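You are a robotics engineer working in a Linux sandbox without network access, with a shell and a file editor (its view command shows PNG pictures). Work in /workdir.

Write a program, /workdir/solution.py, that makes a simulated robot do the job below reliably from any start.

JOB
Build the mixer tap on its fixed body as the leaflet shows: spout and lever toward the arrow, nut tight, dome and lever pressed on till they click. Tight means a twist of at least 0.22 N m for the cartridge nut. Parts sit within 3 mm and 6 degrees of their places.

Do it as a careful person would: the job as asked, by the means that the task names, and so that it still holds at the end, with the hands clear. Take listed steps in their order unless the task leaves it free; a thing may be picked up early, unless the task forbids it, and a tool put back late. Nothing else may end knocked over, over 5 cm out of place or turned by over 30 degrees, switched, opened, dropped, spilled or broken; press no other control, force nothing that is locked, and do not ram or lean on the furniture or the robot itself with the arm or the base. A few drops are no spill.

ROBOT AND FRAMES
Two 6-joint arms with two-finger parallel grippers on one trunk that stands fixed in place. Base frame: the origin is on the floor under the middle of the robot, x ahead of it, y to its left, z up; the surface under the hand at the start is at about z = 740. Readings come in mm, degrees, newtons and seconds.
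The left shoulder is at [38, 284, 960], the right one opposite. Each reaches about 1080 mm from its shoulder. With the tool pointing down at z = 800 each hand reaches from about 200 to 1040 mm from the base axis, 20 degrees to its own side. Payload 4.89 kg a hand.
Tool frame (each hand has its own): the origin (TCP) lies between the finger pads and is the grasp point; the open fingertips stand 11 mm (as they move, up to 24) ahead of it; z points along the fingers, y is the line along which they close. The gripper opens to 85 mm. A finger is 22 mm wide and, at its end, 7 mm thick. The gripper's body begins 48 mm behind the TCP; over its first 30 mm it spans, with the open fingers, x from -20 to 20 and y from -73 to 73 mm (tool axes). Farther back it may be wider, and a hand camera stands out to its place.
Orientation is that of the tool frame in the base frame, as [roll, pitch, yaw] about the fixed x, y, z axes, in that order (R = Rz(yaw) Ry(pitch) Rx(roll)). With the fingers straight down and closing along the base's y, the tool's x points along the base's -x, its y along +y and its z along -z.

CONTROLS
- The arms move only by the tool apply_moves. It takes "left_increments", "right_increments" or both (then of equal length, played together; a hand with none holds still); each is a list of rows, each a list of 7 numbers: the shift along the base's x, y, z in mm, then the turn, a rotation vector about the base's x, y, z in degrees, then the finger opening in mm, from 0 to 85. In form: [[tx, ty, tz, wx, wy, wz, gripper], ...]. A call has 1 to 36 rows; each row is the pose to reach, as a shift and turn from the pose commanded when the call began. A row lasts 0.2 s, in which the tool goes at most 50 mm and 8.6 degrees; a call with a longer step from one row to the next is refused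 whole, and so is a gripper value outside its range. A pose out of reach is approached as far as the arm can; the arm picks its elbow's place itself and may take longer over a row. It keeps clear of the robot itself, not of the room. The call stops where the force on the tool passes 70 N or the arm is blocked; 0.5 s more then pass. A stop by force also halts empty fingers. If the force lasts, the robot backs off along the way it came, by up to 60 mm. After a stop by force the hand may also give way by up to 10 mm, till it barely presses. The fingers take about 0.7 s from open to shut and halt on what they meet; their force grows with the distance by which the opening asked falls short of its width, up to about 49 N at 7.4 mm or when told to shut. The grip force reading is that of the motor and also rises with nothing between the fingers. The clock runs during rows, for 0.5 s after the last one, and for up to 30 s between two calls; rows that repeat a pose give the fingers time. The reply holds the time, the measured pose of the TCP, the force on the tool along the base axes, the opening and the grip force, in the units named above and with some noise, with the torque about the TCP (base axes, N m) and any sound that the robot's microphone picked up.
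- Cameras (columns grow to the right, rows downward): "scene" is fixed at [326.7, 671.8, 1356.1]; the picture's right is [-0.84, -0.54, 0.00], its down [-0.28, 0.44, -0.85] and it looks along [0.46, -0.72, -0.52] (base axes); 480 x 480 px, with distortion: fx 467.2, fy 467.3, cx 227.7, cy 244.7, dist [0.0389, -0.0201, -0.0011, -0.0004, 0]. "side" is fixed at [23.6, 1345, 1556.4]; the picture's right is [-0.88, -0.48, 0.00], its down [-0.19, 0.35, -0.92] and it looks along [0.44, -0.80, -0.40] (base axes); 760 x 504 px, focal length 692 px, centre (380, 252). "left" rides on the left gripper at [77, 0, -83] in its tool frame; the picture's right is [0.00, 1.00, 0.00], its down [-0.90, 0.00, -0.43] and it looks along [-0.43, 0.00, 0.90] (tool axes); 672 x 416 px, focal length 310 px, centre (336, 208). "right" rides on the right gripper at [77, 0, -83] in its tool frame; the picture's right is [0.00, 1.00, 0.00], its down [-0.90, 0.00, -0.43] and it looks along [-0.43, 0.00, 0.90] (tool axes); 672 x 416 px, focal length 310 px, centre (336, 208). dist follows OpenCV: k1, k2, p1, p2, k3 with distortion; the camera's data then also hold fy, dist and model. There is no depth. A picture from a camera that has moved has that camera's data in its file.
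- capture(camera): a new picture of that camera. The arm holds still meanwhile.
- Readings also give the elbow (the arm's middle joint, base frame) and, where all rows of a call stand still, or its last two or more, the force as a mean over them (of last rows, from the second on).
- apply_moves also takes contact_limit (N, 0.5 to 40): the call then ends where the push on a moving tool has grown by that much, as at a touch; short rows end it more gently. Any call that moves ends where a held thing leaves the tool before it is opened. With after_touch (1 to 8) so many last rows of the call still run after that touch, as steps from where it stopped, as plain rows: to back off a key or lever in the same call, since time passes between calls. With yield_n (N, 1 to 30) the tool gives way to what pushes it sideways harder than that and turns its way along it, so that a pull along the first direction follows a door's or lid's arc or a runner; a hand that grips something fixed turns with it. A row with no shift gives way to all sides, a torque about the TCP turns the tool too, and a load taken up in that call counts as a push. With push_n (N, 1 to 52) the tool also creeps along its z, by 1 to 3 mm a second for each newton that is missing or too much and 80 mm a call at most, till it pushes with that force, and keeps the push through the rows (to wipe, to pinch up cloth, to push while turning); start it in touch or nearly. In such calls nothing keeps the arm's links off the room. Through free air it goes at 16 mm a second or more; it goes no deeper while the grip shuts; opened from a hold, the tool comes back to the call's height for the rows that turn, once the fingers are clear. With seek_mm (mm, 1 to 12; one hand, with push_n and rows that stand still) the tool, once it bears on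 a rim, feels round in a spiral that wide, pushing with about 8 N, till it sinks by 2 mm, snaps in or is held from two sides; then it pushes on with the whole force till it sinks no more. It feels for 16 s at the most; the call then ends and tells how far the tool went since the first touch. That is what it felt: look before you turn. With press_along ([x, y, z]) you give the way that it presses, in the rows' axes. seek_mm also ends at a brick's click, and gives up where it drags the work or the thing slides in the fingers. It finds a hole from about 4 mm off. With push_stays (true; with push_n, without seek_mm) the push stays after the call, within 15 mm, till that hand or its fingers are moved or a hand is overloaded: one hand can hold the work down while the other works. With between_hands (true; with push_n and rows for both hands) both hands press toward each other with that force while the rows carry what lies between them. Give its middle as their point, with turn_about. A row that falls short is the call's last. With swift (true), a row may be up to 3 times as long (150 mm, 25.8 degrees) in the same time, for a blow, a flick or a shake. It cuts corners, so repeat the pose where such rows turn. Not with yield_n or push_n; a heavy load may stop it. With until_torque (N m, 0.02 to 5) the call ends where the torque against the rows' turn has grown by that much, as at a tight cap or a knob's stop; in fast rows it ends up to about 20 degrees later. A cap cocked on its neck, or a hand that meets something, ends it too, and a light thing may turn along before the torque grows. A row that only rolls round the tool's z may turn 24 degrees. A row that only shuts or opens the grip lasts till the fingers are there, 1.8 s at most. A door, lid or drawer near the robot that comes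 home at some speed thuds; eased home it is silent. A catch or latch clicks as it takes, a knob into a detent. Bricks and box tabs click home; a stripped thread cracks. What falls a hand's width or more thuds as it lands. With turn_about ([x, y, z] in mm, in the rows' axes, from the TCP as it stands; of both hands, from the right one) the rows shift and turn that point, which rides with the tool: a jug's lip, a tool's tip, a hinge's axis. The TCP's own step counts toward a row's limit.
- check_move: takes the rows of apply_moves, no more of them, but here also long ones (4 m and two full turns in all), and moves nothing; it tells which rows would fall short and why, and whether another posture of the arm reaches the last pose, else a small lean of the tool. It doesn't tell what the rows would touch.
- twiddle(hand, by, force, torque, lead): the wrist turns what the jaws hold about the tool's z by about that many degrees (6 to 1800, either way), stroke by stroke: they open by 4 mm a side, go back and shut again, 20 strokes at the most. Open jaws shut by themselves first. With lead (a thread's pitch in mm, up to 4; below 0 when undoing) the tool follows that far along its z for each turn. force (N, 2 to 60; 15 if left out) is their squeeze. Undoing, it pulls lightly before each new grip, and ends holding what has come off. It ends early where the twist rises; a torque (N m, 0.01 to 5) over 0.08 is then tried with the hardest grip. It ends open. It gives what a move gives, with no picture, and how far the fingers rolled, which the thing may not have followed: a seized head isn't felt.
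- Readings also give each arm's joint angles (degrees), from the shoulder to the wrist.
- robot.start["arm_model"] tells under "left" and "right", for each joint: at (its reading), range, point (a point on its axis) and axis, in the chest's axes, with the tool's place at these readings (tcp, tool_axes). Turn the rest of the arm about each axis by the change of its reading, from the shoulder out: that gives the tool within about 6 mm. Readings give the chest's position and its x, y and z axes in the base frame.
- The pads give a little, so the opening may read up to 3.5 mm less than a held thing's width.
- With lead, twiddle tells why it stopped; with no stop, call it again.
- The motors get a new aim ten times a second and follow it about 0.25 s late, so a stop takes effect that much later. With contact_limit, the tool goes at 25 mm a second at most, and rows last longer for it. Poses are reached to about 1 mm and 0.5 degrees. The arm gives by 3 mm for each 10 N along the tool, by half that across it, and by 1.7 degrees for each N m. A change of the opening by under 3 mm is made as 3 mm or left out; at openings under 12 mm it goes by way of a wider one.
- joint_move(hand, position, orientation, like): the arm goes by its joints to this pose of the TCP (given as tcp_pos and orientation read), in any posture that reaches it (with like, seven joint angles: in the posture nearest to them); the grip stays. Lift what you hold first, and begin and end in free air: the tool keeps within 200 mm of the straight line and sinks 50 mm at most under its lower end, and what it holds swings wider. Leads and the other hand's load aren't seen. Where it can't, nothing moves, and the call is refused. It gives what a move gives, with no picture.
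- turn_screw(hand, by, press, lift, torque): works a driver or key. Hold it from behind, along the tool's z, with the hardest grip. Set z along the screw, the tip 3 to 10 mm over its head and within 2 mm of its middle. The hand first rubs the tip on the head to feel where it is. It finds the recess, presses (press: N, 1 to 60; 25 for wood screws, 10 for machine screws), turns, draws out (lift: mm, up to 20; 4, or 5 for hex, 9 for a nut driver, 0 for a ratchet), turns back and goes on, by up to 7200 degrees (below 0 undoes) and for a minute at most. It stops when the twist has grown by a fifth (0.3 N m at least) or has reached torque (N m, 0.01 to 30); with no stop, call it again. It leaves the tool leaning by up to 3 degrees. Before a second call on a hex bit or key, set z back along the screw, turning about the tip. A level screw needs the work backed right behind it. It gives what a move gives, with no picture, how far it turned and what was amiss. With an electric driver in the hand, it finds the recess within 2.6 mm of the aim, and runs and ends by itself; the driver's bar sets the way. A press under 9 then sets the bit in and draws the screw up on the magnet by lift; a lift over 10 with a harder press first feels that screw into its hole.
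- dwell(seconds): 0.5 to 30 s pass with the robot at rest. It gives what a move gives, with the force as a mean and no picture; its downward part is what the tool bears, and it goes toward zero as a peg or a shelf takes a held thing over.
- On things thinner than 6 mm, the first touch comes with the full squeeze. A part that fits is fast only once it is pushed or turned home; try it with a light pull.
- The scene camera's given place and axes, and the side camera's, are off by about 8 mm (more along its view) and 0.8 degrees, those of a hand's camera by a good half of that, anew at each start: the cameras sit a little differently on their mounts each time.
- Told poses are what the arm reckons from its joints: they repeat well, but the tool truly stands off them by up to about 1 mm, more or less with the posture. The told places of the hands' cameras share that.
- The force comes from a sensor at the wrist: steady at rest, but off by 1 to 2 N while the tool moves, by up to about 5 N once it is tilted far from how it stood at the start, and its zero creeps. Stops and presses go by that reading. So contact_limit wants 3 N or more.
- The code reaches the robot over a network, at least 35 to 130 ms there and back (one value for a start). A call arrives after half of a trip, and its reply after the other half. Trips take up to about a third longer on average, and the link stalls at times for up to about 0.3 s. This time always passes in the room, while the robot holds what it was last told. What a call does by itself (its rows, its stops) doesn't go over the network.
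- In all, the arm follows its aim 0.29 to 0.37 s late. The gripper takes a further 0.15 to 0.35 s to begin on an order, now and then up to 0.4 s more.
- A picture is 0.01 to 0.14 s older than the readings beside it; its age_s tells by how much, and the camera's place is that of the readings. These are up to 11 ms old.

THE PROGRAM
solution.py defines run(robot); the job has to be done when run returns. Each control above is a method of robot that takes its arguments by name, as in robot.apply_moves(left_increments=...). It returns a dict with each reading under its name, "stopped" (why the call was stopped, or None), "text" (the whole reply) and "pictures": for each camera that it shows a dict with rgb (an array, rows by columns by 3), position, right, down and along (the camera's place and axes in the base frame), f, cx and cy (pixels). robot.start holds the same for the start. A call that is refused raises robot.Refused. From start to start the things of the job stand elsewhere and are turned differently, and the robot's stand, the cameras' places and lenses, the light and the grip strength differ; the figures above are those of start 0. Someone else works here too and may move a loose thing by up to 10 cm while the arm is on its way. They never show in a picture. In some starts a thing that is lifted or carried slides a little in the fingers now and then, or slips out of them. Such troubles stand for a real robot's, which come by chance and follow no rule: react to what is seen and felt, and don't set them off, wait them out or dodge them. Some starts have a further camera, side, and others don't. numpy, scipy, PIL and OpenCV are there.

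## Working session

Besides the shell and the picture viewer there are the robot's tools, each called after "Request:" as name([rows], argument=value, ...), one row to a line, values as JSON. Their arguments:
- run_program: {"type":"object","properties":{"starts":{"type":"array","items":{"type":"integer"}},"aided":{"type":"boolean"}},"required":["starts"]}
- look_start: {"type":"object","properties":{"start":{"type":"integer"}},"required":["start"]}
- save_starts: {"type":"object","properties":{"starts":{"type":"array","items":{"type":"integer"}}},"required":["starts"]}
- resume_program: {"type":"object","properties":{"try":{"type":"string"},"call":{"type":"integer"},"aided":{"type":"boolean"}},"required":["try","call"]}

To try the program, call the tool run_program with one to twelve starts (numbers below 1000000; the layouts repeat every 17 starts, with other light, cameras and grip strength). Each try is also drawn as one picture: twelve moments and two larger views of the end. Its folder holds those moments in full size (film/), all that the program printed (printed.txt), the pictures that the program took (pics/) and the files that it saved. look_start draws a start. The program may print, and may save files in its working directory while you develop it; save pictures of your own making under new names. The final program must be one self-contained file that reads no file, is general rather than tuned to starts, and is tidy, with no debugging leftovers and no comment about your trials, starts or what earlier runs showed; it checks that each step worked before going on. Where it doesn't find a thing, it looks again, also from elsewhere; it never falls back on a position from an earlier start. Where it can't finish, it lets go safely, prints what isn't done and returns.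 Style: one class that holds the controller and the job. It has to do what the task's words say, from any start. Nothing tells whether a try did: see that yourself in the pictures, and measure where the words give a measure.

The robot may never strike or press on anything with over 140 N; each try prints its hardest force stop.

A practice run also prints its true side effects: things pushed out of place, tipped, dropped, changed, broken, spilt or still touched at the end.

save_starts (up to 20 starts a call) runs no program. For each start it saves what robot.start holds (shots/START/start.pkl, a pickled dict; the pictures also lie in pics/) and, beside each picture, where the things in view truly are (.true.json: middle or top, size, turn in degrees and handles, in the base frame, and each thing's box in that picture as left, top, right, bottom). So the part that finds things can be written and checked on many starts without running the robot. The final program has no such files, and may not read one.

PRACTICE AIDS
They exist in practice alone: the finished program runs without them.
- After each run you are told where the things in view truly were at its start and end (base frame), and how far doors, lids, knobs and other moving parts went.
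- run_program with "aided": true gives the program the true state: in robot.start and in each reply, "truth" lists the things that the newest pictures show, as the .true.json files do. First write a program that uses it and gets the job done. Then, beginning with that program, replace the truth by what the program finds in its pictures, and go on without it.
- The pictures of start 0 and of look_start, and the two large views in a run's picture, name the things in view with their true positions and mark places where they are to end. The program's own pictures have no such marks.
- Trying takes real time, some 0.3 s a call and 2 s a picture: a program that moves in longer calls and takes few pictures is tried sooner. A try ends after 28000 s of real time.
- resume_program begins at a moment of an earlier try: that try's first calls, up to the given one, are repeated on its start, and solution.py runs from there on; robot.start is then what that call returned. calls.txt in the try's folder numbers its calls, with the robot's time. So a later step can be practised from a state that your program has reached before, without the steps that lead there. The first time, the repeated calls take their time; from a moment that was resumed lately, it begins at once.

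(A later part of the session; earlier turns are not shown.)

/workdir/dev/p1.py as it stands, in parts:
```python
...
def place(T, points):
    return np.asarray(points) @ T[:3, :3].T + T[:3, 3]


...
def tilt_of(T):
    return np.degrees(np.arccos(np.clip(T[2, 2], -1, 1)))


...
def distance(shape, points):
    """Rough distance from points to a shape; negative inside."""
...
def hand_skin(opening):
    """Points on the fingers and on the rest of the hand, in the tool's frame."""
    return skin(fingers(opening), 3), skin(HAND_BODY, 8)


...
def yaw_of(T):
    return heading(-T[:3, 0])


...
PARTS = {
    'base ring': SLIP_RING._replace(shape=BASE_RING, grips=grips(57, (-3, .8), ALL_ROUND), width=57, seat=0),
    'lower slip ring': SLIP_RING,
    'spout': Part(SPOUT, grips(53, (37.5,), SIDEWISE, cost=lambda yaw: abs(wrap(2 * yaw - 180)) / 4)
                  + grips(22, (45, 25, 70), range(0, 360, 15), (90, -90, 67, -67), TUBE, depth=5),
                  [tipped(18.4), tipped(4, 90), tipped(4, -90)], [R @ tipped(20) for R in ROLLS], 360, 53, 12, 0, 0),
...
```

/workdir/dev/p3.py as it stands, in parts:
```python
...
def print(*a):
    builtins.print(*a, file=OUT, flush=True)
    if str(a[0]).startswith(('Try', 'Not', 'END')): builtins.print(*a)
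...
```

View /workdir/start0/pics/000_scene.png

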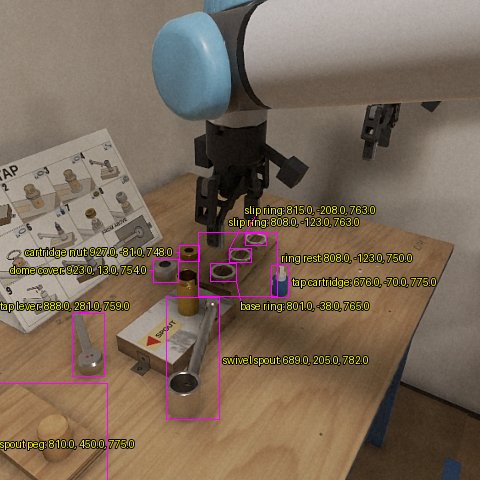

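```bash
cd /workdir/dev && cat t_map.py && cat t_lay.py && python t_lay.py; cat t_fall.py; cat t_ontap.py; ls /workdir/runs; cat /workdir/runs/020_start55/log.txt | cut -c1-200
```

```text
import sys,time,pickle,glob
exec(open('p1.py').read()+open('p1b.py').read())
import data,tr
def load(s):
    P=pickle.load(open(glob.glob(f'/workdir/runs/00[78]_start{34+s}/views.pkl')[0],'rb')); out=[]
    for h in 'LR':
        V=[]
        for k,p in P.items():
            if k[0]!=h: continue
            tool=data.toolpose(p)
            v=dict(T=tool@data.mount(s,h),tool=tool,f=p['f'],centre=np.array([p['cx'],p['cy']])-.5,rgb=p['rgb'],image=np.sqrt(p['rgb'].astype(np.float32)/255+.02),fingers=moved(fingers(85),tool),hues=hues(p['rgb']))
            v['free']=free_pixels(v,5); V.append(v)
        wood=np.median(np.vstack([v['hues'][10:240,100:570].reshape(-1,2) for v in V]),0)
        for v in V: v['colours']=colour_maps(v['hues']-wood)
        out+=V
    truth={}
    for p in P.values():
        for t in p['truth']: truth[t['name'],tuple(t['centre'])]=t
    return out,list(truth.values())
if __name__=='__main__':
  B=pickle.load(open('body.pkl','rb'))
  for s in map(int,sys.argv[1:]):
    views,truth=load(s); t0=time.time(); slices=functools.cache(functools.partial(level_slice,views))
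    T=find_body(views,slices); o=[f'body {T[:2,3]-B[s][:2]} {heading(T[:3,0]):.1f}']
    def tp(n,back,dy=90):
        t=[t for t in truth if n in t['name']][0]; R=turn(Z*(t['yaw']+dy)); return np.array(t['centre'])[:2]-back*R[:2,0],t['yaw']+dy
    def err(T,n,back,dy=90,per=360):
        p,y=tp(n,back,dy); return f'{size(T[:2,3]-p):.0f}/{(heading(T[:3,0])-y+per/2)%per-per/2:.0f}'
    o.append('leaf '+err(find_leaflet(views,slices),'leaflet',96.5))
    c=candidates(views,slices,PEG,[(pose(TABLE*Z),CELLS)],range(0,360,5)); o.append('peg '+' '.join(f"{m:.2f}:{err(T,'peg',55)}" for m,T in c[:2]))
    c=candidates(views,slices,REST,[(pose(RAILS*Z),CELLS)],range(0,180,4)); o.append('rest '+' '.join(f"{m:.2f}:{err(T,'rest',0,0,180)}" for m,T in c[:2]))
    Tc=dict(tr.truths(truth))['cartridge']; Tf=fit(best_views(views,PARTS['cartridge']['shape'],Tc),PARTS['cartridge']['shape'],Tc,(3,3,.05,.05,.05,.05))[0]
    o.append(f"lug {np.array([lug_evidence(views,Tf@pose(axes=turn(a*Z)),[]) for a in (0,90,180,270)])}")
    print(s,*o,f'{time.time()-t0:.0f}s',flush=True)
from tr import *
B=pickle.load(open('body.pkl','rb'))
for s in range(17):
    V,tr=survey(s)
    print(s,'body',B[s][:2].round(),' '.join(f"{n[:5]}({T[0,3]:.0f},{T[1,3]:.0f},{T[2,3]:.0f}"+(f";{np.degrees(np.arctan2(T[1,0],T[0,0])):.0f}" if n in('spout','lever','cartridge') else '')+(f";t{np.degrees(np.arccos(T[2,2])):.0f}" if n=='spout' else '')+')' for n,T in sorted(truths(tr),key=lambda a:a[0])), ' '.join(f"{t['name'][-4:]}({t['centre'][0]:.0f},{t['centre'][1]:.0f};{t['yaw']:.0f})" for t in tr if t['name'] not in NM))
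0 body [774. 120.] base (801,-38,761) cartr(675,-71,740;49) dome(923,13,740) lever(850,304,740;-31) nut(927,-81,740) slip (808,-123,761) slip (815,-208,761) spout(661,283,742;-70;t5) rest(808,-123;-85)  peg(810,450;-90) flet(1119,108;-88)
1 body [675. 219.] base (571,41,761) cartr(692,64,740;-18) dome(793,89,740) lever(871,295,740;-174) nut(786,-84,740) slip (541,-39,761) slip (511,-118,761) spout(508,326,741;3;t1) rest(541,-39;-111)  peg(710,550;-90) flet(1022,173;-92)
2 body [724. 219.] base (633,75,761) cartr(886,-75,740;178) dome(854,48,740) lever(874,390,740;-80) nut(873,181,740) slip (659,-6,761) slip (685,-87,761) spout(672,411,748;-123;t18) rest(659,-6;-72)  peg(760,550;-90) flet(1076,253;-87)
3 body [776. 170.] base (711,4,761) cartr(805,-280,740;-147) dome(887,-22,740) lever(690,359,740;-175) nut(923,238,740) slip (721,-81,761) slip (732,-165,761) spout(656,245,748;-76;t18) rest(721,-81;-83)  peg(810,500;-90) flet(1121,145;-86)
4 body [725. 220.] base (681,25,761) cartr(920,83,740;160) dome(828,64,740) lever(920,276,740;108) nut(837,186,740) slip (656,-56,761) slip (632,-138,761) spout(632,465,742;-74;t4) rest(656,-56;-107)  peg(760,550;-90) flet(1087,237;-90)
5 body [724.  70.] base (714,-107,761) cartr(902,135,740;-148) dome(881,8,740) lever(929,255,740;174) nut(883,-125,740) slip (728,-191,761) slip (742,-275,761) spout(634,307,742;-42;t5) rest(728,-191;-81)  peg(760,400;-90) flet(1078,78;-91)
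6 body [778.  69.] base (684,-101,761) cartr(876,-78,740;-90) dome(873,-182,740) lever(936,168,740;119) nut(826,-269,740) slip (705,-184,761) slip (726,-266,761) spout(784,273,748;-156;t18) rest(705,-184;-76)  peg(810,400;-90) flet(1119,21;-93)
7 body [725. 119.] base (704,-61,761) cartr(859,63,740;63) dome(903,-195,740) lever(884,281,740;-121) nut(557,-6,740) slip (718,-145,761) slip (732,-229,761) spout(557,433,748;-18;t18) rest(718,-145;-81)  peg(696,451;-107) flet(1073,106;-92)
8 body [725. 120.] base (623,-25,761) cartr(867,33,740;-69) dome(860,-64,740) lever(856,204,740;74) nut(799,-209,740) slip (658,-102,761) slip (693,-180,761) spout(734,289,748;135;t18) rest(658,-102;-65)  peg(760,450;-90) flet(1083,147;-90)
9 body [726. 171.] base (651,9,761) cartr(753,346,740;19) dome(779,-78,740) lever(914,313,740;109) nut(731,-299,740) slip (662,-75,761) slip (674,-160,761) spout(595,255,748;-75;t18) rest(662,-75;-82)  peg(760,500;-90) flet(979,45;-95)
10 body [673. 220.] base (555,61,761) cartr(742,88,740;142) dome(879,-185,740) lever(766,446,740;169) nut(723,-110,740) slip (540,-23,761) slip (524,-106,761) spout(713,702,745;-96;t11) rest(540,-23;-101)  peg(688,580;-109) flet(1008,203;-90)
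11 body [774. 120.] base (628,-53,761) cartr(637,208,740;-101) dome(908,-149,740) lever(931,355,740;-153) nut(612,116,740) slip (676,-123,761) slip (724,-193,761) spout(682,278,748;176;t18) rest(676,-123;-56)  peg(688,389;-70) flet(1100,3;-89)
12 body [675. 219.] base (665,57,761) cartr(802,-154,740;-149) dome(817,110,740) lever(797,201,740;75) nut(832,-11,740) slip (676,-27,761) slip (687,-111,761) spout(694,589,745;-98;t10) rest(676,-27;-82)  peg(690,463;-113) flet(1017,229;-87)
13 body [725. 219.] base (581,105,761) cartr(823,54,740;55) dome(853,-80,740) lever(784,441,740;-67) nut(831,232,740) slip (611,26,761) slip (641,-54,761) spout(769,599,760;-17;t2) rest(611,26;-69)  peg(823,582;-107) flet(1071,187;-93)
14 body [777. 121.] base (668,-35,761) cartr(898,-4,740;13) dome(844,-134,740) lever(820,319,740;12) nut(926,115,740) slip (700,-113,761) slip (732,-192,761) spout(777,499,760;-4;t2) rest(700,-113;-68)  peg(833,495;-93) flet(1136,102;-90)
15 body [775. 219.] base (702,80,761) cartr(920,132,740;-75) dome(969,-10,740) lever(786,453,740;-151) nut(859,-176,740) slip (672,1,761) slip (642,-79,761) spout(723,582,760;-5;t2) rest(672,1;-111)  peg(779,577;-95) flet(1101,288;-94)
16 body [775. 221.] base (654,27,761) cartr(693,176,740;111) dome(885,-170,740) lever(916,394,740;-122) nut(818,58,740) slip (671,-56,761) slip (688,-140,761) spout(786,662,760;-95;t22) rest(671,-56;-79)  peg(875,570;-86) flet(1071,279;-90)
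from lg import *
def setup(tag,first):
    r=Run(tag); views=[r.raw(n) for n in range(first,first+17)]
    slices=functools.cache(functools.partial(level_slice,views))
    return r,views,slices
if __name__=='__main__':
    tag,first,name=sys.argv[1],int(sys.argv[2]),sys.argv[3]
    r,views,slices=setup(tag,first); t0=time.time()
    body=find_body(views,slices)
    peg = candidates(views, slices, PEG, [(pose(TABLE * Z), CELLS)], range(0, 360, 5))[0][1]
    fx=moved(BLOCK+BRACKETS+BODY,body)+moved(PEG,peg)+moved(LEAFLET, find_leaflet(views, slices))
    print('body',P(body),time.time()-t0)
    others=[]
    for n,p in PARTS.items():
        if n=='lower slip ring': continue
        c=find_upright(views,slices,p,fx); print(n,*[f'{m:.2f}{P(T)}' for m,T in c[:3]],f'{time.time()-t0:.0f}')
        if n!=name and c[0][0]>.4: others+=moved(p.shape,c[0][1])
    c=find_fallen(views,slices,PARTS[name],fx,others); print(f'{time.time()-t0:.0f}')
    for m,T in c: print(f'{m:.2f}{P(T)} up{T[2,:3]}')
    T=c[0][1]; mont([overlay(v,PARTS[name].shape,T,fx,2) for v in best_views(views,PARTS[name].shape,T,6)],3,f'/tmp/f{tag}.png')
from lg import *
import re
names=list(PARTS)
def seat(body,n):
    p=PARTS[n]; return body@pose(p.seat*Z,turn((p.aim or 0)*Z))
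res={}
for tag in sys.argv[1:]:
    r=Run(tag); L=open(r.d+'/log.txt').read().split('\n')
    for i,l in enumerate(L):
        if 'ON TAP' not in l: continue
        name=l.split('ON TAP ')[1].split(' [')[0]; n=int(re.search(r'pic\[(\d+)',L[i-1]).group(1))
        e=r.best(n,'measure_tap'); v=r.view(e['views'][0]); k=names.index(name)
        for var,body in (('upd',e['T']),('old',e['T0'])):
          for j in (k,k+1):
            if j>7: continue
            others=moved(BODY,body)+sum([moved(PARTS[m].shape,seat(body,m)) for m in names[:j]],[])
            S=seat(body,names[j])
            T,q=best_fit([v],PARTS[names[j]].shape,S,[(0,0,z,0,0,0) for z in (-4,0,4)],(.02,.02,9,.02,.02,9),others)
            res.setdefault((names[j],'present' if j==k else 'absent',var),[]).append(f'{T[2,3]-S[2,3]:.1f}/{q:.2f}')
for k in sorted(res,key=lambda k:(names.index(k[0]),k[2],k[1])): print(k,*res[k])
002_start0
003_start0
005_start0
006_start0
007_start34
007_start35
007_start36
007_start37
007_start38
007_start39
007_start40
007_start41
007_start42
008_start43
008_start44
008_start45
008_start46
008_start47
008_start48
008_start49
008_start50
009_start35
010_start35
011_start35
012_start35
013_start35
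014_start35
015_start35
016_start35
017_start35
018_start35
019_start51
019_start52
020_start53
020_start54
020_start55
020_start56
020_start57
020_start58
021_start58
map_table () [0] t=0 cpu=1
   body (725.5,218.9,778.0|t0.0 y90.1) lower slip ring(631.7,-137.5,761.0|t0.0 y-0.0) upper slip ring(656.5,-56.2,761.0|t0.0 y0.0) base ring(681.1,24.0,761.0|t0.0 y-0.0) nut(837.3,185.2,740.0|t0.0 y27
take ('base ring',) [40] t=82 cpu=53
   plan left (681.1,24.0,777.6|t0.0 y-120.0) direct=True
   follow_up x1 pic[18] q0.48 d[ 0.43 -0.19  0.   -0.    0.    0.  ] -> (681.5,23.9,761.0|t0.0 y-0.0)
   colour 0.82
   follow_up x1 pic[19] q0.47 d[ 0.07 -0.1   0.01  0.   -0.01 -0.  ] -> (681.6,23.8,761.0|t0.0 y-0.0)
   colour 0.87
   shut w58.0 f24.0
present ('base ring',) [49] t=130 cpu=54
   measure_hold x1 pic[20] q0.53 d[ 0.66 -0.18 -0.04  0.   -0.96  0.04] -> (0.7,-0.2,16.5|t1.0 y-120.0)
   measure_tap x1 pic[20] q0.40 d[-0.25  0.27 -0.   -0.   -0.   -0.  ] -> (725.2,219.2,778.0|t0.0 y90.1)
   measure_hold x1 pic[21] q0.57 d[-0.52  0.09  0.04  0.    1.14 -0.01] -> (0.1,-0.1,16.6|t0.2 y-120.0)
   measure_tap x1 pic[20, 21] q0.45 d[-0.02 -0.4  -0.    0.   -0.   -0.  ] -> (725.2,218.8,778.0|t0.0 y90.1)
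   force [0.1 0.3 0.1] z 890.2
   measure_hold x1 pic[22] q0.54 d[ 0.93 -0.21 -0.04 -0.   -0.28  0.01] -> (1.1,-0.3,16.5|t0.1 y-120.0)
   lower True left -0.1 at (724.3,218.7,803.4|t0.3 y-60.3)
   measure_tap x1 pic[23] q0.55 d[ 0.89  0.21 -0.    0.    0.   -0.  ] -> (726.1,219.0,778.0|t0.0 y90.1)
   best_fit x2 pic[23] q0.58 d[-0.01  0.   -5.21 -0.   -0.   -0.  ] -> (726.1,219.0,777.8|t0.0 y-60.0)
   ON TAP base ring [-0.21 -0.  ]
take ('lower slip ring',) [65] t=155 cpu=55
   plan left (631.7,-137.5,778.4|t0.0 y-110.0) direct=True
   follow_up x1 pic[24] q0.50 d[ 0.61 -1.14  0.    0.   -0.    0.  ] -> (632.3,-138.6,761.0|t0.0 y0.0)
   colour 0.97
   follow_up x1 pic[25] q0.50 d[ 0.17 -0.41  0.   -0.    0.    0.  ] -> (632.5,-139.0,761.0|t0.0 y0.0)
   colour 0.96
   shut w53.2 f23.8
present ('lower slip ring',) [73] t=171 cpu=56
   measure_hold x1 pic[26] q0.55 d[ 0.92 -0.09  0.07 -0.   -0.75 -0.01] -> (0.9,-0.1,17.5|t0.7 y-110.0)
   measure_tap x1 pic[26] q0.59 d[-0.71  0.29 -0.    0.    0.   -0.  ] -> (725.4,219.3,778.0|t0.0 y90.1)
   measure_hold x1 pic[27] q0.53 d[-0.39 -0.05  0.06  0.    0.48  0.06] -> (0.5,-0.1,17.5|t0.3 y-110.0)
   measure_tap x1 pic[26, 27] q0.55 d[-0.03 -0.07 -0.   -0.   -0.    0.  ] -> (725.3,219.2,778.0|t0.0 y90.1)
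   force [-0.2 -0.2 -0.1] z 890.6
   measure_hold x1 pic[28] q0.62 d[ 1.44 -0.04 -0.08  0.    4.74 -0.11] -> (2.0,-0.2,17.4|t4.5 y-110.0)
   lower True left -0.4 at (724.3,218.7,802.2|t4.6 y-69.9)
   measure_tap x1 pic[29] q0.55 d[ 0.48 -0.38 -0.   -0.   -0.   -0.  ] -> (725.8,218.9,778.0|t0.0 y90.1)
   best_fit x2 pic[29] q0.49 d[-0.    0.01 -6.07 -0.   -0.   -0.  ] -> (725.8,218.9,784.9|t0.0 y-69.9)
   ON TAP lower slip ring [-1.07 -0.  ]
take ('spout',) [90] t=198 cpu=57
   plan left (632.9,462.1,780.8|t3.1 y107.6) direct=True
   follow_up x1 pic[30] q0.48 d[ 0.48  0.61  0.    0.03  0.01 -1.72] -> (632.9,464.7,742.4|t3.1 y-74.1)
   colour 0.77
   follow_up x1 pic[31] q0.58 d[-1.09  1.17  0.39  0.56  0.31 -0.11] -> (631.8,465.9,742.8|t3.7 y-74.2)
   colour 0.50
   shut w53.2 f38.3
present ('spout',) [99] t=214 cpu=58
     spout [631.3, 464.2, 832.5] 37.4 [0.3, 0.0, -3.2] [0.17, 0.1, 0.01]
     spout [678.4, 285.6, 900.0] 38.2 [-0.6, 0.5, -3.0] [-0.21, 0.04, 0.0]
     spout [685.6, 259.0, 910.9] 38.3 [-0.3, 0.4, -2.7] [-0.24, -0.03, 0.0]
   best_fit x28 pic[32] q0.55 d[-1.67 -0.04  0.09 -0.   -3.26  0.08] -> (2.3,-0.0,38.5|t8.7 y-179.9)
   measure_tap x1 pic[32] q0.51 d[-0.16 -0.05 -0.    0.   -0.   -0.  ] -> (725.7,218.8,778.0|t0.0 y90.1)
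     spout [725.1, 215.8, 910.6] 38.2 [0.2, 0.4, -2.3] [-0.27, 0.05, 0.01]
   measure_hold x1 pic[33] q0.59 d[ 0.22 -0.01 -0.05 -0.01  0.1  -0.81] -> (2.5,-0.0,38.4|t8.8 y179.3)
   measure_tap x1 pic[32, 33] q0.51 d[-0.    0.03 -0.    0.   -0.   -0.  ] -> (725.7,218.8,778.0|t0.0 y90.1)
     spout [724.8, 216.6, 910.6] 38.5 [0.3, 0.4, -2.8] [-0.23, 0.07, 0.01]
     spout [724.9, 216.3, 910.8] 38.1 [0.2, 0.6, -2.6] [-0.29, 0.05, 0.01]
   force [ 0.2  0.6 -2.6] z 910.8
     spout [725.1, 215.6, 859.4] 37.8 [0.2, -0.3, -2.6] [-0.2, 0.05, 0.01]
   [108] left {'contact_limit': 5} [725.1, 215.6, 859.4] F[0.2, -0.3, -2.6] w52.9   stopped in row 15 (left hand): the force on the tool changed by as much as 
     spout [724.8, 215.5, 857.7] 38.2 [1.1, -2.7, -1.7] [-0.26, 0.02, -0.02]
     spout [724.8, 215.5, 857.6] 38.2 [0.8, -2.6, -1.5] [-0.24, 0.0, -0.01]
   force [ 0.8 -2.6 -1.5] z 857.6
     spout [725.1, 215.4, 856.7] 37.6 [0.3, -0.1, -2.6] [-0.23, 0.01, 0.0]
     spout [725.2, 215.0, 829.5] 38.1 [-0.9, 0.2, 0.8] [-0.14, -0.06, 0.02]
   measure_hold x1 pic[34] q0.49 d[ 0.18 -0.03  0.04  0.    0.77  1.2 ] -> (2.7,-0.1,38.5|t9.6 y-179.5)
   lower True left 0.6 at (725.8,218.0,790.6|t0.6 y89.4)
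   measure_tap x1 pic[35] q0.57 d[ 0.51  0.17  0.   -0.    0.   -0.  ] -> (726.2,219.0,778.0|t0.0 y90.1)
   best_fit x2 pic[35] q0.31 d[-0.   -0.   -1.93  0.   -0.   -0.27] -> (726.2,219.0,793.1|t0.0 y89.8)
   ON TAP spout [ 3.07 -0.27]
take ('upper slip ring',) [119] t=254 cpu=65
   plan left (656.5,-56.2,778.4|t0.0 y-110.0) direct=True
   follow_up x1 pic[36] q0.49 d[ 0.23 -0.86  0.    0.   -0.   -0.  ] -> (656.7,-57.1,761.0|t0.0 y0.0)
   colour 0.97
   follow_up x1 pic[37] q0.47 d[ 0.13 -0.67 -0.   -0.    0.    0.  ] -> (656.8,-57.7,761.0|t0.0 y0.0)
   colour 0.92
   shut w53.2 f23.7
present ('upper slip ring',) [128] t=271 cpu=66
   measure_hold x1 pic[38] q0.55 d[ 0.2  -0.04  0.03  0.   -0.23  0.  ] -> (0.2,-0.0,17.4|t0.2 y-110.0)
   measure_tap x1 pic[38] q0.58 d[-0.84  0.09 -0.   -0.    0.   -0.  ] -> (725.3,219.1,778.0|t0.0 y90.1)
   measure_hold x1 pic[39] q0.53 d[-0.49 -0.08  0.08  0.    0.68 -0.04] -> (-0.3,-0.1,17.5|t0.4 y-110.0)
   measure_tap x1 pic[38, 39] q0.51 d[ 0.  0.  0.  0.  0. -0.] -> (725.3,219.1,778.0|t0.0 y90.1)
   force [0.  0.4 0.2] z 890.9
   measure_hold x1 pic[40] q0.58 d[ 1.19  0.11 -0.1  -0.    1.66  0.07] -> (0.9,-0.0,17.4|t2.1 y-110.0)
   lower True left -0.6 at (724.1,218.7,843.9|t1.8 y-69.8)
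   measure_tap x1 pic[41] q0.57 d[ 0.46 -0.33 -0.   -0.    0.   -0.  ] -> (725.8,218.8,778.0|t0.0 y90.1)
   best_fit x2 pic[41] q0.58 d[-0.    0.01 -1.92 -0.   -0.   -0.  ] -> (725.8,218.8,838.1|t0.0 y-70.0)
   ON TAP upper slip ring [-1.92 -0.  ]
take ('cartridge',) [144] t=295 cpu=67
   plan left (920.4,81.8,819.9|t16.0 y157.6) direct=False
   best_fit x4 pic[42] q0.54 d[-0.19 -0.08  0.    0.   -0.    2.97] -> (921.1,81.4,740.0|t0.0 y-109.4)
   colour 0.85
   plan left (920.2,81.7,819.9|t16.0 y160.6) direct=False
   follow_up x1 pic[43] q0.53 d[-0.2  -0.13  0.   -0.   -0.    0.47] -> (920.9,81.3,740.0|t0.0 y-108.9)
   colour 0.82
   follow_up x1 pic[44] q0.47 d[ 0.09  0.37 -0.    0.   -0.    0.36] -> (921.0,81.6,740.0|t0.0 y-108.6)
   colour 0.84
   shut w9.2 f40.9
put_down () [154] t=311 cpu=69
   measure_hold x1 pic[45] q0.53 d[-0.59 -0.01  0.04 -0.   -1.96 -0.21] -> (20.5,-0.0,77.1|t14.0 y-90.2)
   [160] left {'contact_limit': 4} [560.7, 100.2, 820.6] F[-0.2, 0.9, 0.6] w9.2   stopped in row 9 (left hand): the force on the tool changed by as much as w
   down (561.5,99.7,820.2|t14.1 y161.2) (480.1,-449.7,1030.4|t0.2 y179.9)
take ('cartridge',) [161] t=326 cpu=69
   plan left (560.0,100.0,817.8|t0.0 y161.3) direct=True
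   best_fit x4 pic[46] q0.56 d[-0.35 -0.44 -0.   -0.   -0.   -1.31] -> (559.6,99.6,740.0|t0.0 y-110.0)
   colour 0.90
   best_fit x4 pic[47, 48, 49, 50] q0.53 d[ 0.05  0.24 -0.   -0.01 -0.    0.52] -> (559.7,99.8,740.0|t0.0 y-109.5)
   colour 0.75
   lug -0.17
   lug -0.35
   lug -0.27
   lug 0.24
   plan left (559.7,99.8,817.8|t0.0 y160.5) direct=True
   follow_up x1 pic[51] q0.57 d[-0.11 -0.25 -0.   -0.   -0.   -0.91] -> (559.6,99.5,740.0|t0.0 y159.6)
   colour 0.85
   follow_up x1 pic[52] q0.54 d[ 0.15 -0.06 -0.   -0.   -0.    0.1 ] -> (559.7,99.5,740.0|t0.0 y159.7)
   colour 0.81
   shut w8.8 f40.5
present ('cartridge',) [182] t=364 cpu=72
   measure_hold x1 pic[53] q0.67 d[-0.66  0.14  0.05 -0.   -1.69 -0.5 ] -> (-0.7,0.1,77.8|t1.7 y-0.5)
   measure_tap x1 pic[53] q0.56 d[-0.56  0.74 -0.    0.    0.    0.  ] -> (725.2,219.5,778.0|t0.0 y90.1)
   measure_hold x1 pic[54] q0.57 d[ 0.8  -0.35  0.04 -0.    0.68  0.71] -> (0.1,-0.2,77.9|t1.0 y0.2)
   measure_tap x1 pic[53, 54] q0.57 d[-0.14 -0.08 -0.    0.    0.    0.  ] -> (725.1,219.4,778.0|t0.0 y90.1)
   force [-0.1  0.9 -0.4] z 950.0
   measure_hold x1 pic[55] q0.59 d[ 0.25  0.07  0.   -0.    0.24 -0.06] -> (0.4,-0.1,77.9|t0.8 y0.1)
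   lower True left 0.4 at (725.4,219.1,841.4|t0.2 y-179.8)
   [192] left {'push_n': 16} [725.9, 219.6, 914.0] F[-2.9, 1.0, 15.1] w8.8   
   [193] left {'push_n': 16} [726.3, 219.7, 913.7] F[-1.5, -0.5, 14.7] w8.8   
   [194] left {'push_n': 25} [725.8, 219.5, 900.1] F[-3.5, -0.5, 22.2] w8.8   
   [195] left {'push_n': 25} [725.7, 219.6, 900.1] F[-4.0, -0.5, 24.0] w8.8   
   [196] left {'push_n': 34} [725.7, 219.6, 900.0] F[-6.6, 0.2, 34.3] w8.8   
   force [-7.   0.1 34. ] z 900.0
   measure_tap x1 pic[56] q0.57 d[ 0.49 -0.34 -0.   -0.    0.   -0.  ] -> (725.6,219.1,778.0|t0.0 y90.1)
   best_fit x2 pic[56] q0.58 d[-0.    0.01 -0.24 -0.01 -0.   -0.31] -> (725.6,219.1,821.8|t0.0 y179.8)
   ON TAP cartridge [-0.24 -0.31]
take ('nut',) [204] t=402 cpu=74
   plan left (837.3,185.2,763.9|t0.0 y12.4) direct=True
   best_fit x2 pic[57] q0.64 d[ 0.23  0.29  0.    0.    0.   -0.53] -> (837.5,185.5,740.0|t0.0 y26.9)
   colour 0.92
   plan left (837.5,185.5,763.9|t0.0 y11.9) direct=True
   follow_up x1 pic[58] q0.64 d[ 0.08 -0.64  0.    0.    0.   -0.6 ] -> (837.6,184.8,740.0|t0.0 y26.3)
   colour 0.94
   follow_up x1 pic[59] q0.58 d[-0.4   0.32  0.01 -0.    0.    0.91] -> (837.2,185.1,740.0|t0.0 y27.2)
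   colour 0.98
   shut w49.1 f40.4
present ('nut',) [215] t=423 cpu=75
   measure_hold x1 pic[60] q0.64 d[ 0.64 -0.07  0.15  0.   -0.34 -1.26] -> (0.6,-0.1,24.0|t0.3 y-16.3)
   measure_tap x1 pic[60] q0.55 d[ 0.42  0.17  0.   -0.    0.   -0.  ] -> (726.0,219.2,778.0|t0.0 y90.1)
   measure_hold x1 pic[61] q0.66 d[-0.14 -0.04  0.05  0.   -0.39 -0.35] -> (0.5,-0.1,24.1|t0.7 y-16.6)
   measure_tap x1 pic[60, 61] q0.54 d[-0. -0.  0. -0. -0. -0.] -> (726.0,219.2,778.0|t0.0 y90.1)
   force [0.2 0.5 0. ] z 926.7
   [225] left {'contact_limit': 5} [726.2, 219.5, 881.5] F[0.0, 0.3, -0.1] w49.1   stopped in row 14 (left hand): the force on the tool changed by as much as 
   force [-1.2  0.3 -0.1] z 879.2
   measure_hold x1 pic[62] q0.62 d[0.41 0.04 0.04 0.   1.86 0.5 ] -> (0.9,-0.1,24.1|t1.1 y-16.1)
   lower True left 0.6 at (725.2,219.0,854.6|t2.1 y-163.7)
   [229] left {'push_n': 6} [725.4, 219.5, 878.7] F[-4.8, 0.1, 4.8] w49.1   
   [230] left {'hand': 'left', 'by': 900, 'force': 20, 'torque': 0.35, 'lead': 1.5} [725.0, 219.3, 876.0] F[0.0, 0.3, 0.4] w73.6  900.0 
   [231] left {'hand': 'left', 'by': 900, 'force': 20, 'torque': 0.35, 'lead': 1.5} [725.3, 219.4, 874.0] F[-0.1, 0.6, 0.4] w73.6  528.0 the twist at the wrist rose to the torque asked for
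   measure_tap x1 pic[63] q0.61 d[-1.17  0.15  0.   -0.   -0.    0.  ] -> (724.8,219.4,778.0|t0.0 y90.1)
   best_fit x2 pic[63] q0.72 d[-0.   -0.04 -0.08  0.   -0.    5.78] -> (724.8,219.4,847.9|t0.0 y-158.1)
   ON TAP nut [-0.08  5.78]
take ('dome',) [237] t=571 cpu=77
   plan left (829.2,63.0,762.8|t0.0 y180.0) direct=True
   follow_up x1 pic[64] q0.48 d[-0.24 -0.35  0.    0.    0.    0.  ] -> (828.9,62.7,740.0|t0.0 y0.0)
   colour 0.86
   follow_up x1 pic[65] q0.40 d[ 0.64  0.46  0.01  0.   -0.01  0.  ] -> (829.6,63.1,740.0|t0.0 y0.0)
   colour 0.82
   shut w55.6 f33.8
present ('dome',) [245] t=586 cpu=77
   measure_hold x1 pic[66] q0.60 d[ 0.6  -0.19 -0.41  0.   -0.01 -0.  ] -> (0.6,-0.2,22.4|t0.0 y180.0)
   measure_tap x1 pic[66] q0.56 d[ 0.3  -0.17  0.   -0.    0.    0.  ] -> (725.1,219.2,778.0|t0.0 y90.1)
   measure_hold x1 pic[67] q0.66 d[ 0.18  0.03 -0.13  0.    0.1  -0.01] -> (0.8,-0.2,22.3|t0.1 y180.0)
   measure_tap x1 pic[66, 67] q0.54 d[-0.01  0.    0.   -0.    0.    0.  ] -> (725.1,219.2,778.0|t0.0 y90.1)
   force [ 0.4  0.6 -0.2] z 907.8
   measure_hold x1 pic[68] q0.49 d[-0.05  0.03 -0.14  0.    1.04  0.02] -> (0.7,-0.1,22.1|t1.1 y-180.0)
   lower True left 0.8 at (725.3,219.2,846.8|t0.8 y0.1)
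press_on ('dome',) [256] t=603 cpu=79
   [263] left {'contact_limit': 4} [724.1, 219.3, 897.3] F[0.4, 0.5, 0.9] w30.4   stopped in row 8 (left hand): the force on the tool changed by as much as w
   [264] left {'push_n': 15} [724.6, 219.0, 896.9] F[-2.0, 1.0, 14.7] w30.8   
   [265] left {'push_n': 24} [724.3, 219.3, 895.9] F[-4.7, 1.2, 24.5] w31.3 snap  
   measure_tap x1 pic[69] q0.47 d[ 1.03 -0.35  0.   -0.   -0.   -0.  ] -> (726.2,218.9,778.0|t0.0 y90.1)
   best_fit x2 pic[69] q0.53 d[-0.01 -0.    0.14 -0.   -0.01  0.  ] -> (726.1,218.9,845.1|t0.0 y-0.0)
   ON TAP dome [0.14 0.  ]
take ('lever',) [270] t=627 cpu=80
   plan left (920.6,274.6,765.0|t0.0 y108.2) direct=True
   follow_up x1 pic[70] q0.51 d[ 0.24  0.53 -0.   -0.    0.   -1.11] -> (920.8,275.2,740.0|t0.0 y107.1)
   colour 0.84
   follow_up x1 pic[71] q0.48 d[-0.93 -0.15  0.01  0.   -0.    0.25] -> (919.9,275.0,740.0|t0.0 y107.3)
   colour 0.91
   shut w43.5 f34.7
present ('lever',) [279] t=643 cpu=80
   measure_hold x1 pic[72] q0.45 d[ 0.22 -0.21  0.02  0.    0.68  0.54] -> (0.2,-0.2,25.0|t0.7 y0.5)
   measure_tap x1 pic[72] q0.57 d[-1.06  0.37 -0.    0.   -0.    0.  ] -> (725.1,219.2,778.0|t0.0 y90.1)
   measure_hold x28 pic[73] q0.43 d[-0.12  0.01 -0.01  0.   -0.79 -0.13] -> (0.1,-0.2,25.0|t0.1 y0.4)
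   measure_tap x1 pic[72, 73] q0.53 d[ 0.09  0.    0.    0.   -0.    0.  ] -> (725.2,219.3,778.0|t0.0 y90.1)
   force [ 0.   0.3 -0.7] z 929.5
   best_fit x28 pic[74] q0.58 d[-3.8   0.   -0.    0.   -9.61 -1.03] -> (0.3,-0.2,25.0|t2.3 y-0.6)
   lower True left 1.2 at (725.8,219.9,876.7|t2.6 y91.0)
press_on ('lever',) [290] t=666 cpu=88
   [297] left {'contact_limit': 4} [724.0, 219.7, 925.5] F[-0.2, 0.2, 1.3] w14.5   stopped in row 8 (left hand): the force on the tool changed by as much as w
   [298] left {'push_n': 15} [724.1, 219.6, 925.2] F[-2.2, 1.0, 14.6] w14.5   
   [299] left {'push_n': 24} [724.5, 219.6, 925.0] F[-4.4, 1.4, 24.7] w14.8   
   [300] left {'push_n': 33} [724.2, 219.7, 923.9] F[-4.7, 2.8, 32.4] w11.6 snap  
   measure_tap x1 pic[75] q0.55 d[ 0.24 -0.29 -0.    0.   -0.   -0.  ] -> (725.4,219.0,778.0|t0.0 y90.1)
   best_fit x2 pic[75] q0.38 d[-0.    0.02  0.67 -0.   -0.    0.28] -> (725.4,219.0,875.2|t0.0 y90.4)
   ON TAP lever [0.67 0.28]
END t=700 cpu=89 pics=75 troubles=0
```

```bash
cd /workdir/dev && sed -i 's/grips(53, (37.5,), SIDEWISE/grips(53, (36,), SIDEWISE/' p1.py && python t_ontap.py 53 55 56 57 2>&1 | grep old; cat > /tmp/t1.py <<'E'
exec(open('/workdir/dev/p1.py').read()+open('/workdir/dev/p1b.py').read())
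for name,p in PARTS.items():
    out=[]
    for c,w,g in p.grips:
        f,b=hand_skin(round(w)+20); s=hand_skin(round(w))[0]
        out.append((c,w,180-tilt_of(g),distance(p.shape,place(g,f)).min(),distance(p.shape,place(g,b)).min(),distance(p.shape,place(g,s)).min(),yaw_of(g)))
    o=np.array(out); ok=(o[:,3]>1)&(o[:,4]>1)
    print(name,len(o),ok.sum(),'shut min',o[ok,5].min().round(1))
    if name=='spout': print(o[(o[:,2]<1)&(o[:,1]==53)].round(1))
E
python /tmp/t1.py
```

```text
('base ring', 'present', 'old') -1.6/0.72 0.5/0.61 1.3/0.56 0.3/0.54
('lower slip ring', 'absent', 'old') -3.3/0.52 -3.0/0.40 -4.0/0.00 3.0/0.32
('lower slip ring', 'present', 'old') -0.2/0.70 -0.5/0.62 -1.0/0.67 0.1/0.58
('spout', 'absent', 'old') -4.8/0.23 9.3/0.19 3.5/0.17 -3.7/0.19
('spout', 'present', 'old') -4.4/0.43 3.9/0.32 -0.2/0.36 -0.2/0.50
('upper slip ring', 'absent', 'old') 1.3/0.48 -0.6/0.44 -0.4/0.49 -4.5/0.49
('upper slip ring', 'present', 'old') -0.4/0.71 -1.1/0.60 0.7/0.65 0.4/0.70
('cartridge', 'absent', 'old') -1.3/0.33 -2.5/0.31 -2.0/0.38 -2.2/0.35
('cartridge', 'present', 'old') 1.2/0.56 0.0/0.57 1.0/0.55 0.1/0.52
('nut', 'absent', 'old') -2.0/0.29 -3.0/0.27 4.2/0.25 3.2/0.27
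('nut', 'present', 'old') -0.0/0.61 -1.0/0.61 0.3/0.64 -0.4/0.63
('dome', 'absent', 'old') -6.9/0.30 -4.3/0.28 -1.3/0.28 -3.0/0.29
('dome', 'present', 'old') 1.6/0.63 1.0/0.48 1.6/0.57 1.5/0.50
('lever', 'absent', 'old') 4.6/0.21 0.9/0.13 -5.0/0.16 4.1/0.17
('lever', 'present', 'old') 1.6/0.42 1.0/0.42 1.7/0.42 2.3/0.45
base ring 936 936 shut min -0.0
lower slip ring 936 936 shut min -0.0
spout 470 454 shut min -0.0
[[  15.    53.     0.     6.3   54.4    0.    60. ]
 [  10.    53.     0.     1.9   54.4   -0.    70. ]
 [   5.    53.     0.     1.3   54.4   -0.    80. ]
 [   0.    53.     0.     1.5   54.4    0.    90. ]
 [   5.    53.     0.     1.3   54.4    0.   100. ]
 [  10.    53.     0.     1.9   54.4    0.   110. ]
 [  15.    53.     0.     6.3   54.4    0.   120. ]
 [  15.    53.     0.     6.3   54.4   -0.  -120. ]
 [  10.    53.     0.     1.9   54.4   -0.  -110. ]
 [   5.    53.     0.     1.3   54.4    0.  -100. ]
 [   0.    53.     0.     1.5   54.4    0.   -90. ]
 [   5.    53.     0.     1.3   54.4    0.   -80. ]
 [  10.    53.     0.     1.9   54.4    0.   -70. ]
 [  15.    53.     0.     6.3   54.4    0.   -60. ]]
upper slip ring 936 936 shut min -0.0
cartridge 940 940 shut min -1.5
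nut 468 468 shut min 1.0
dome 598 598 shut min -0.0
lever 936 721 shut min -2.9
```

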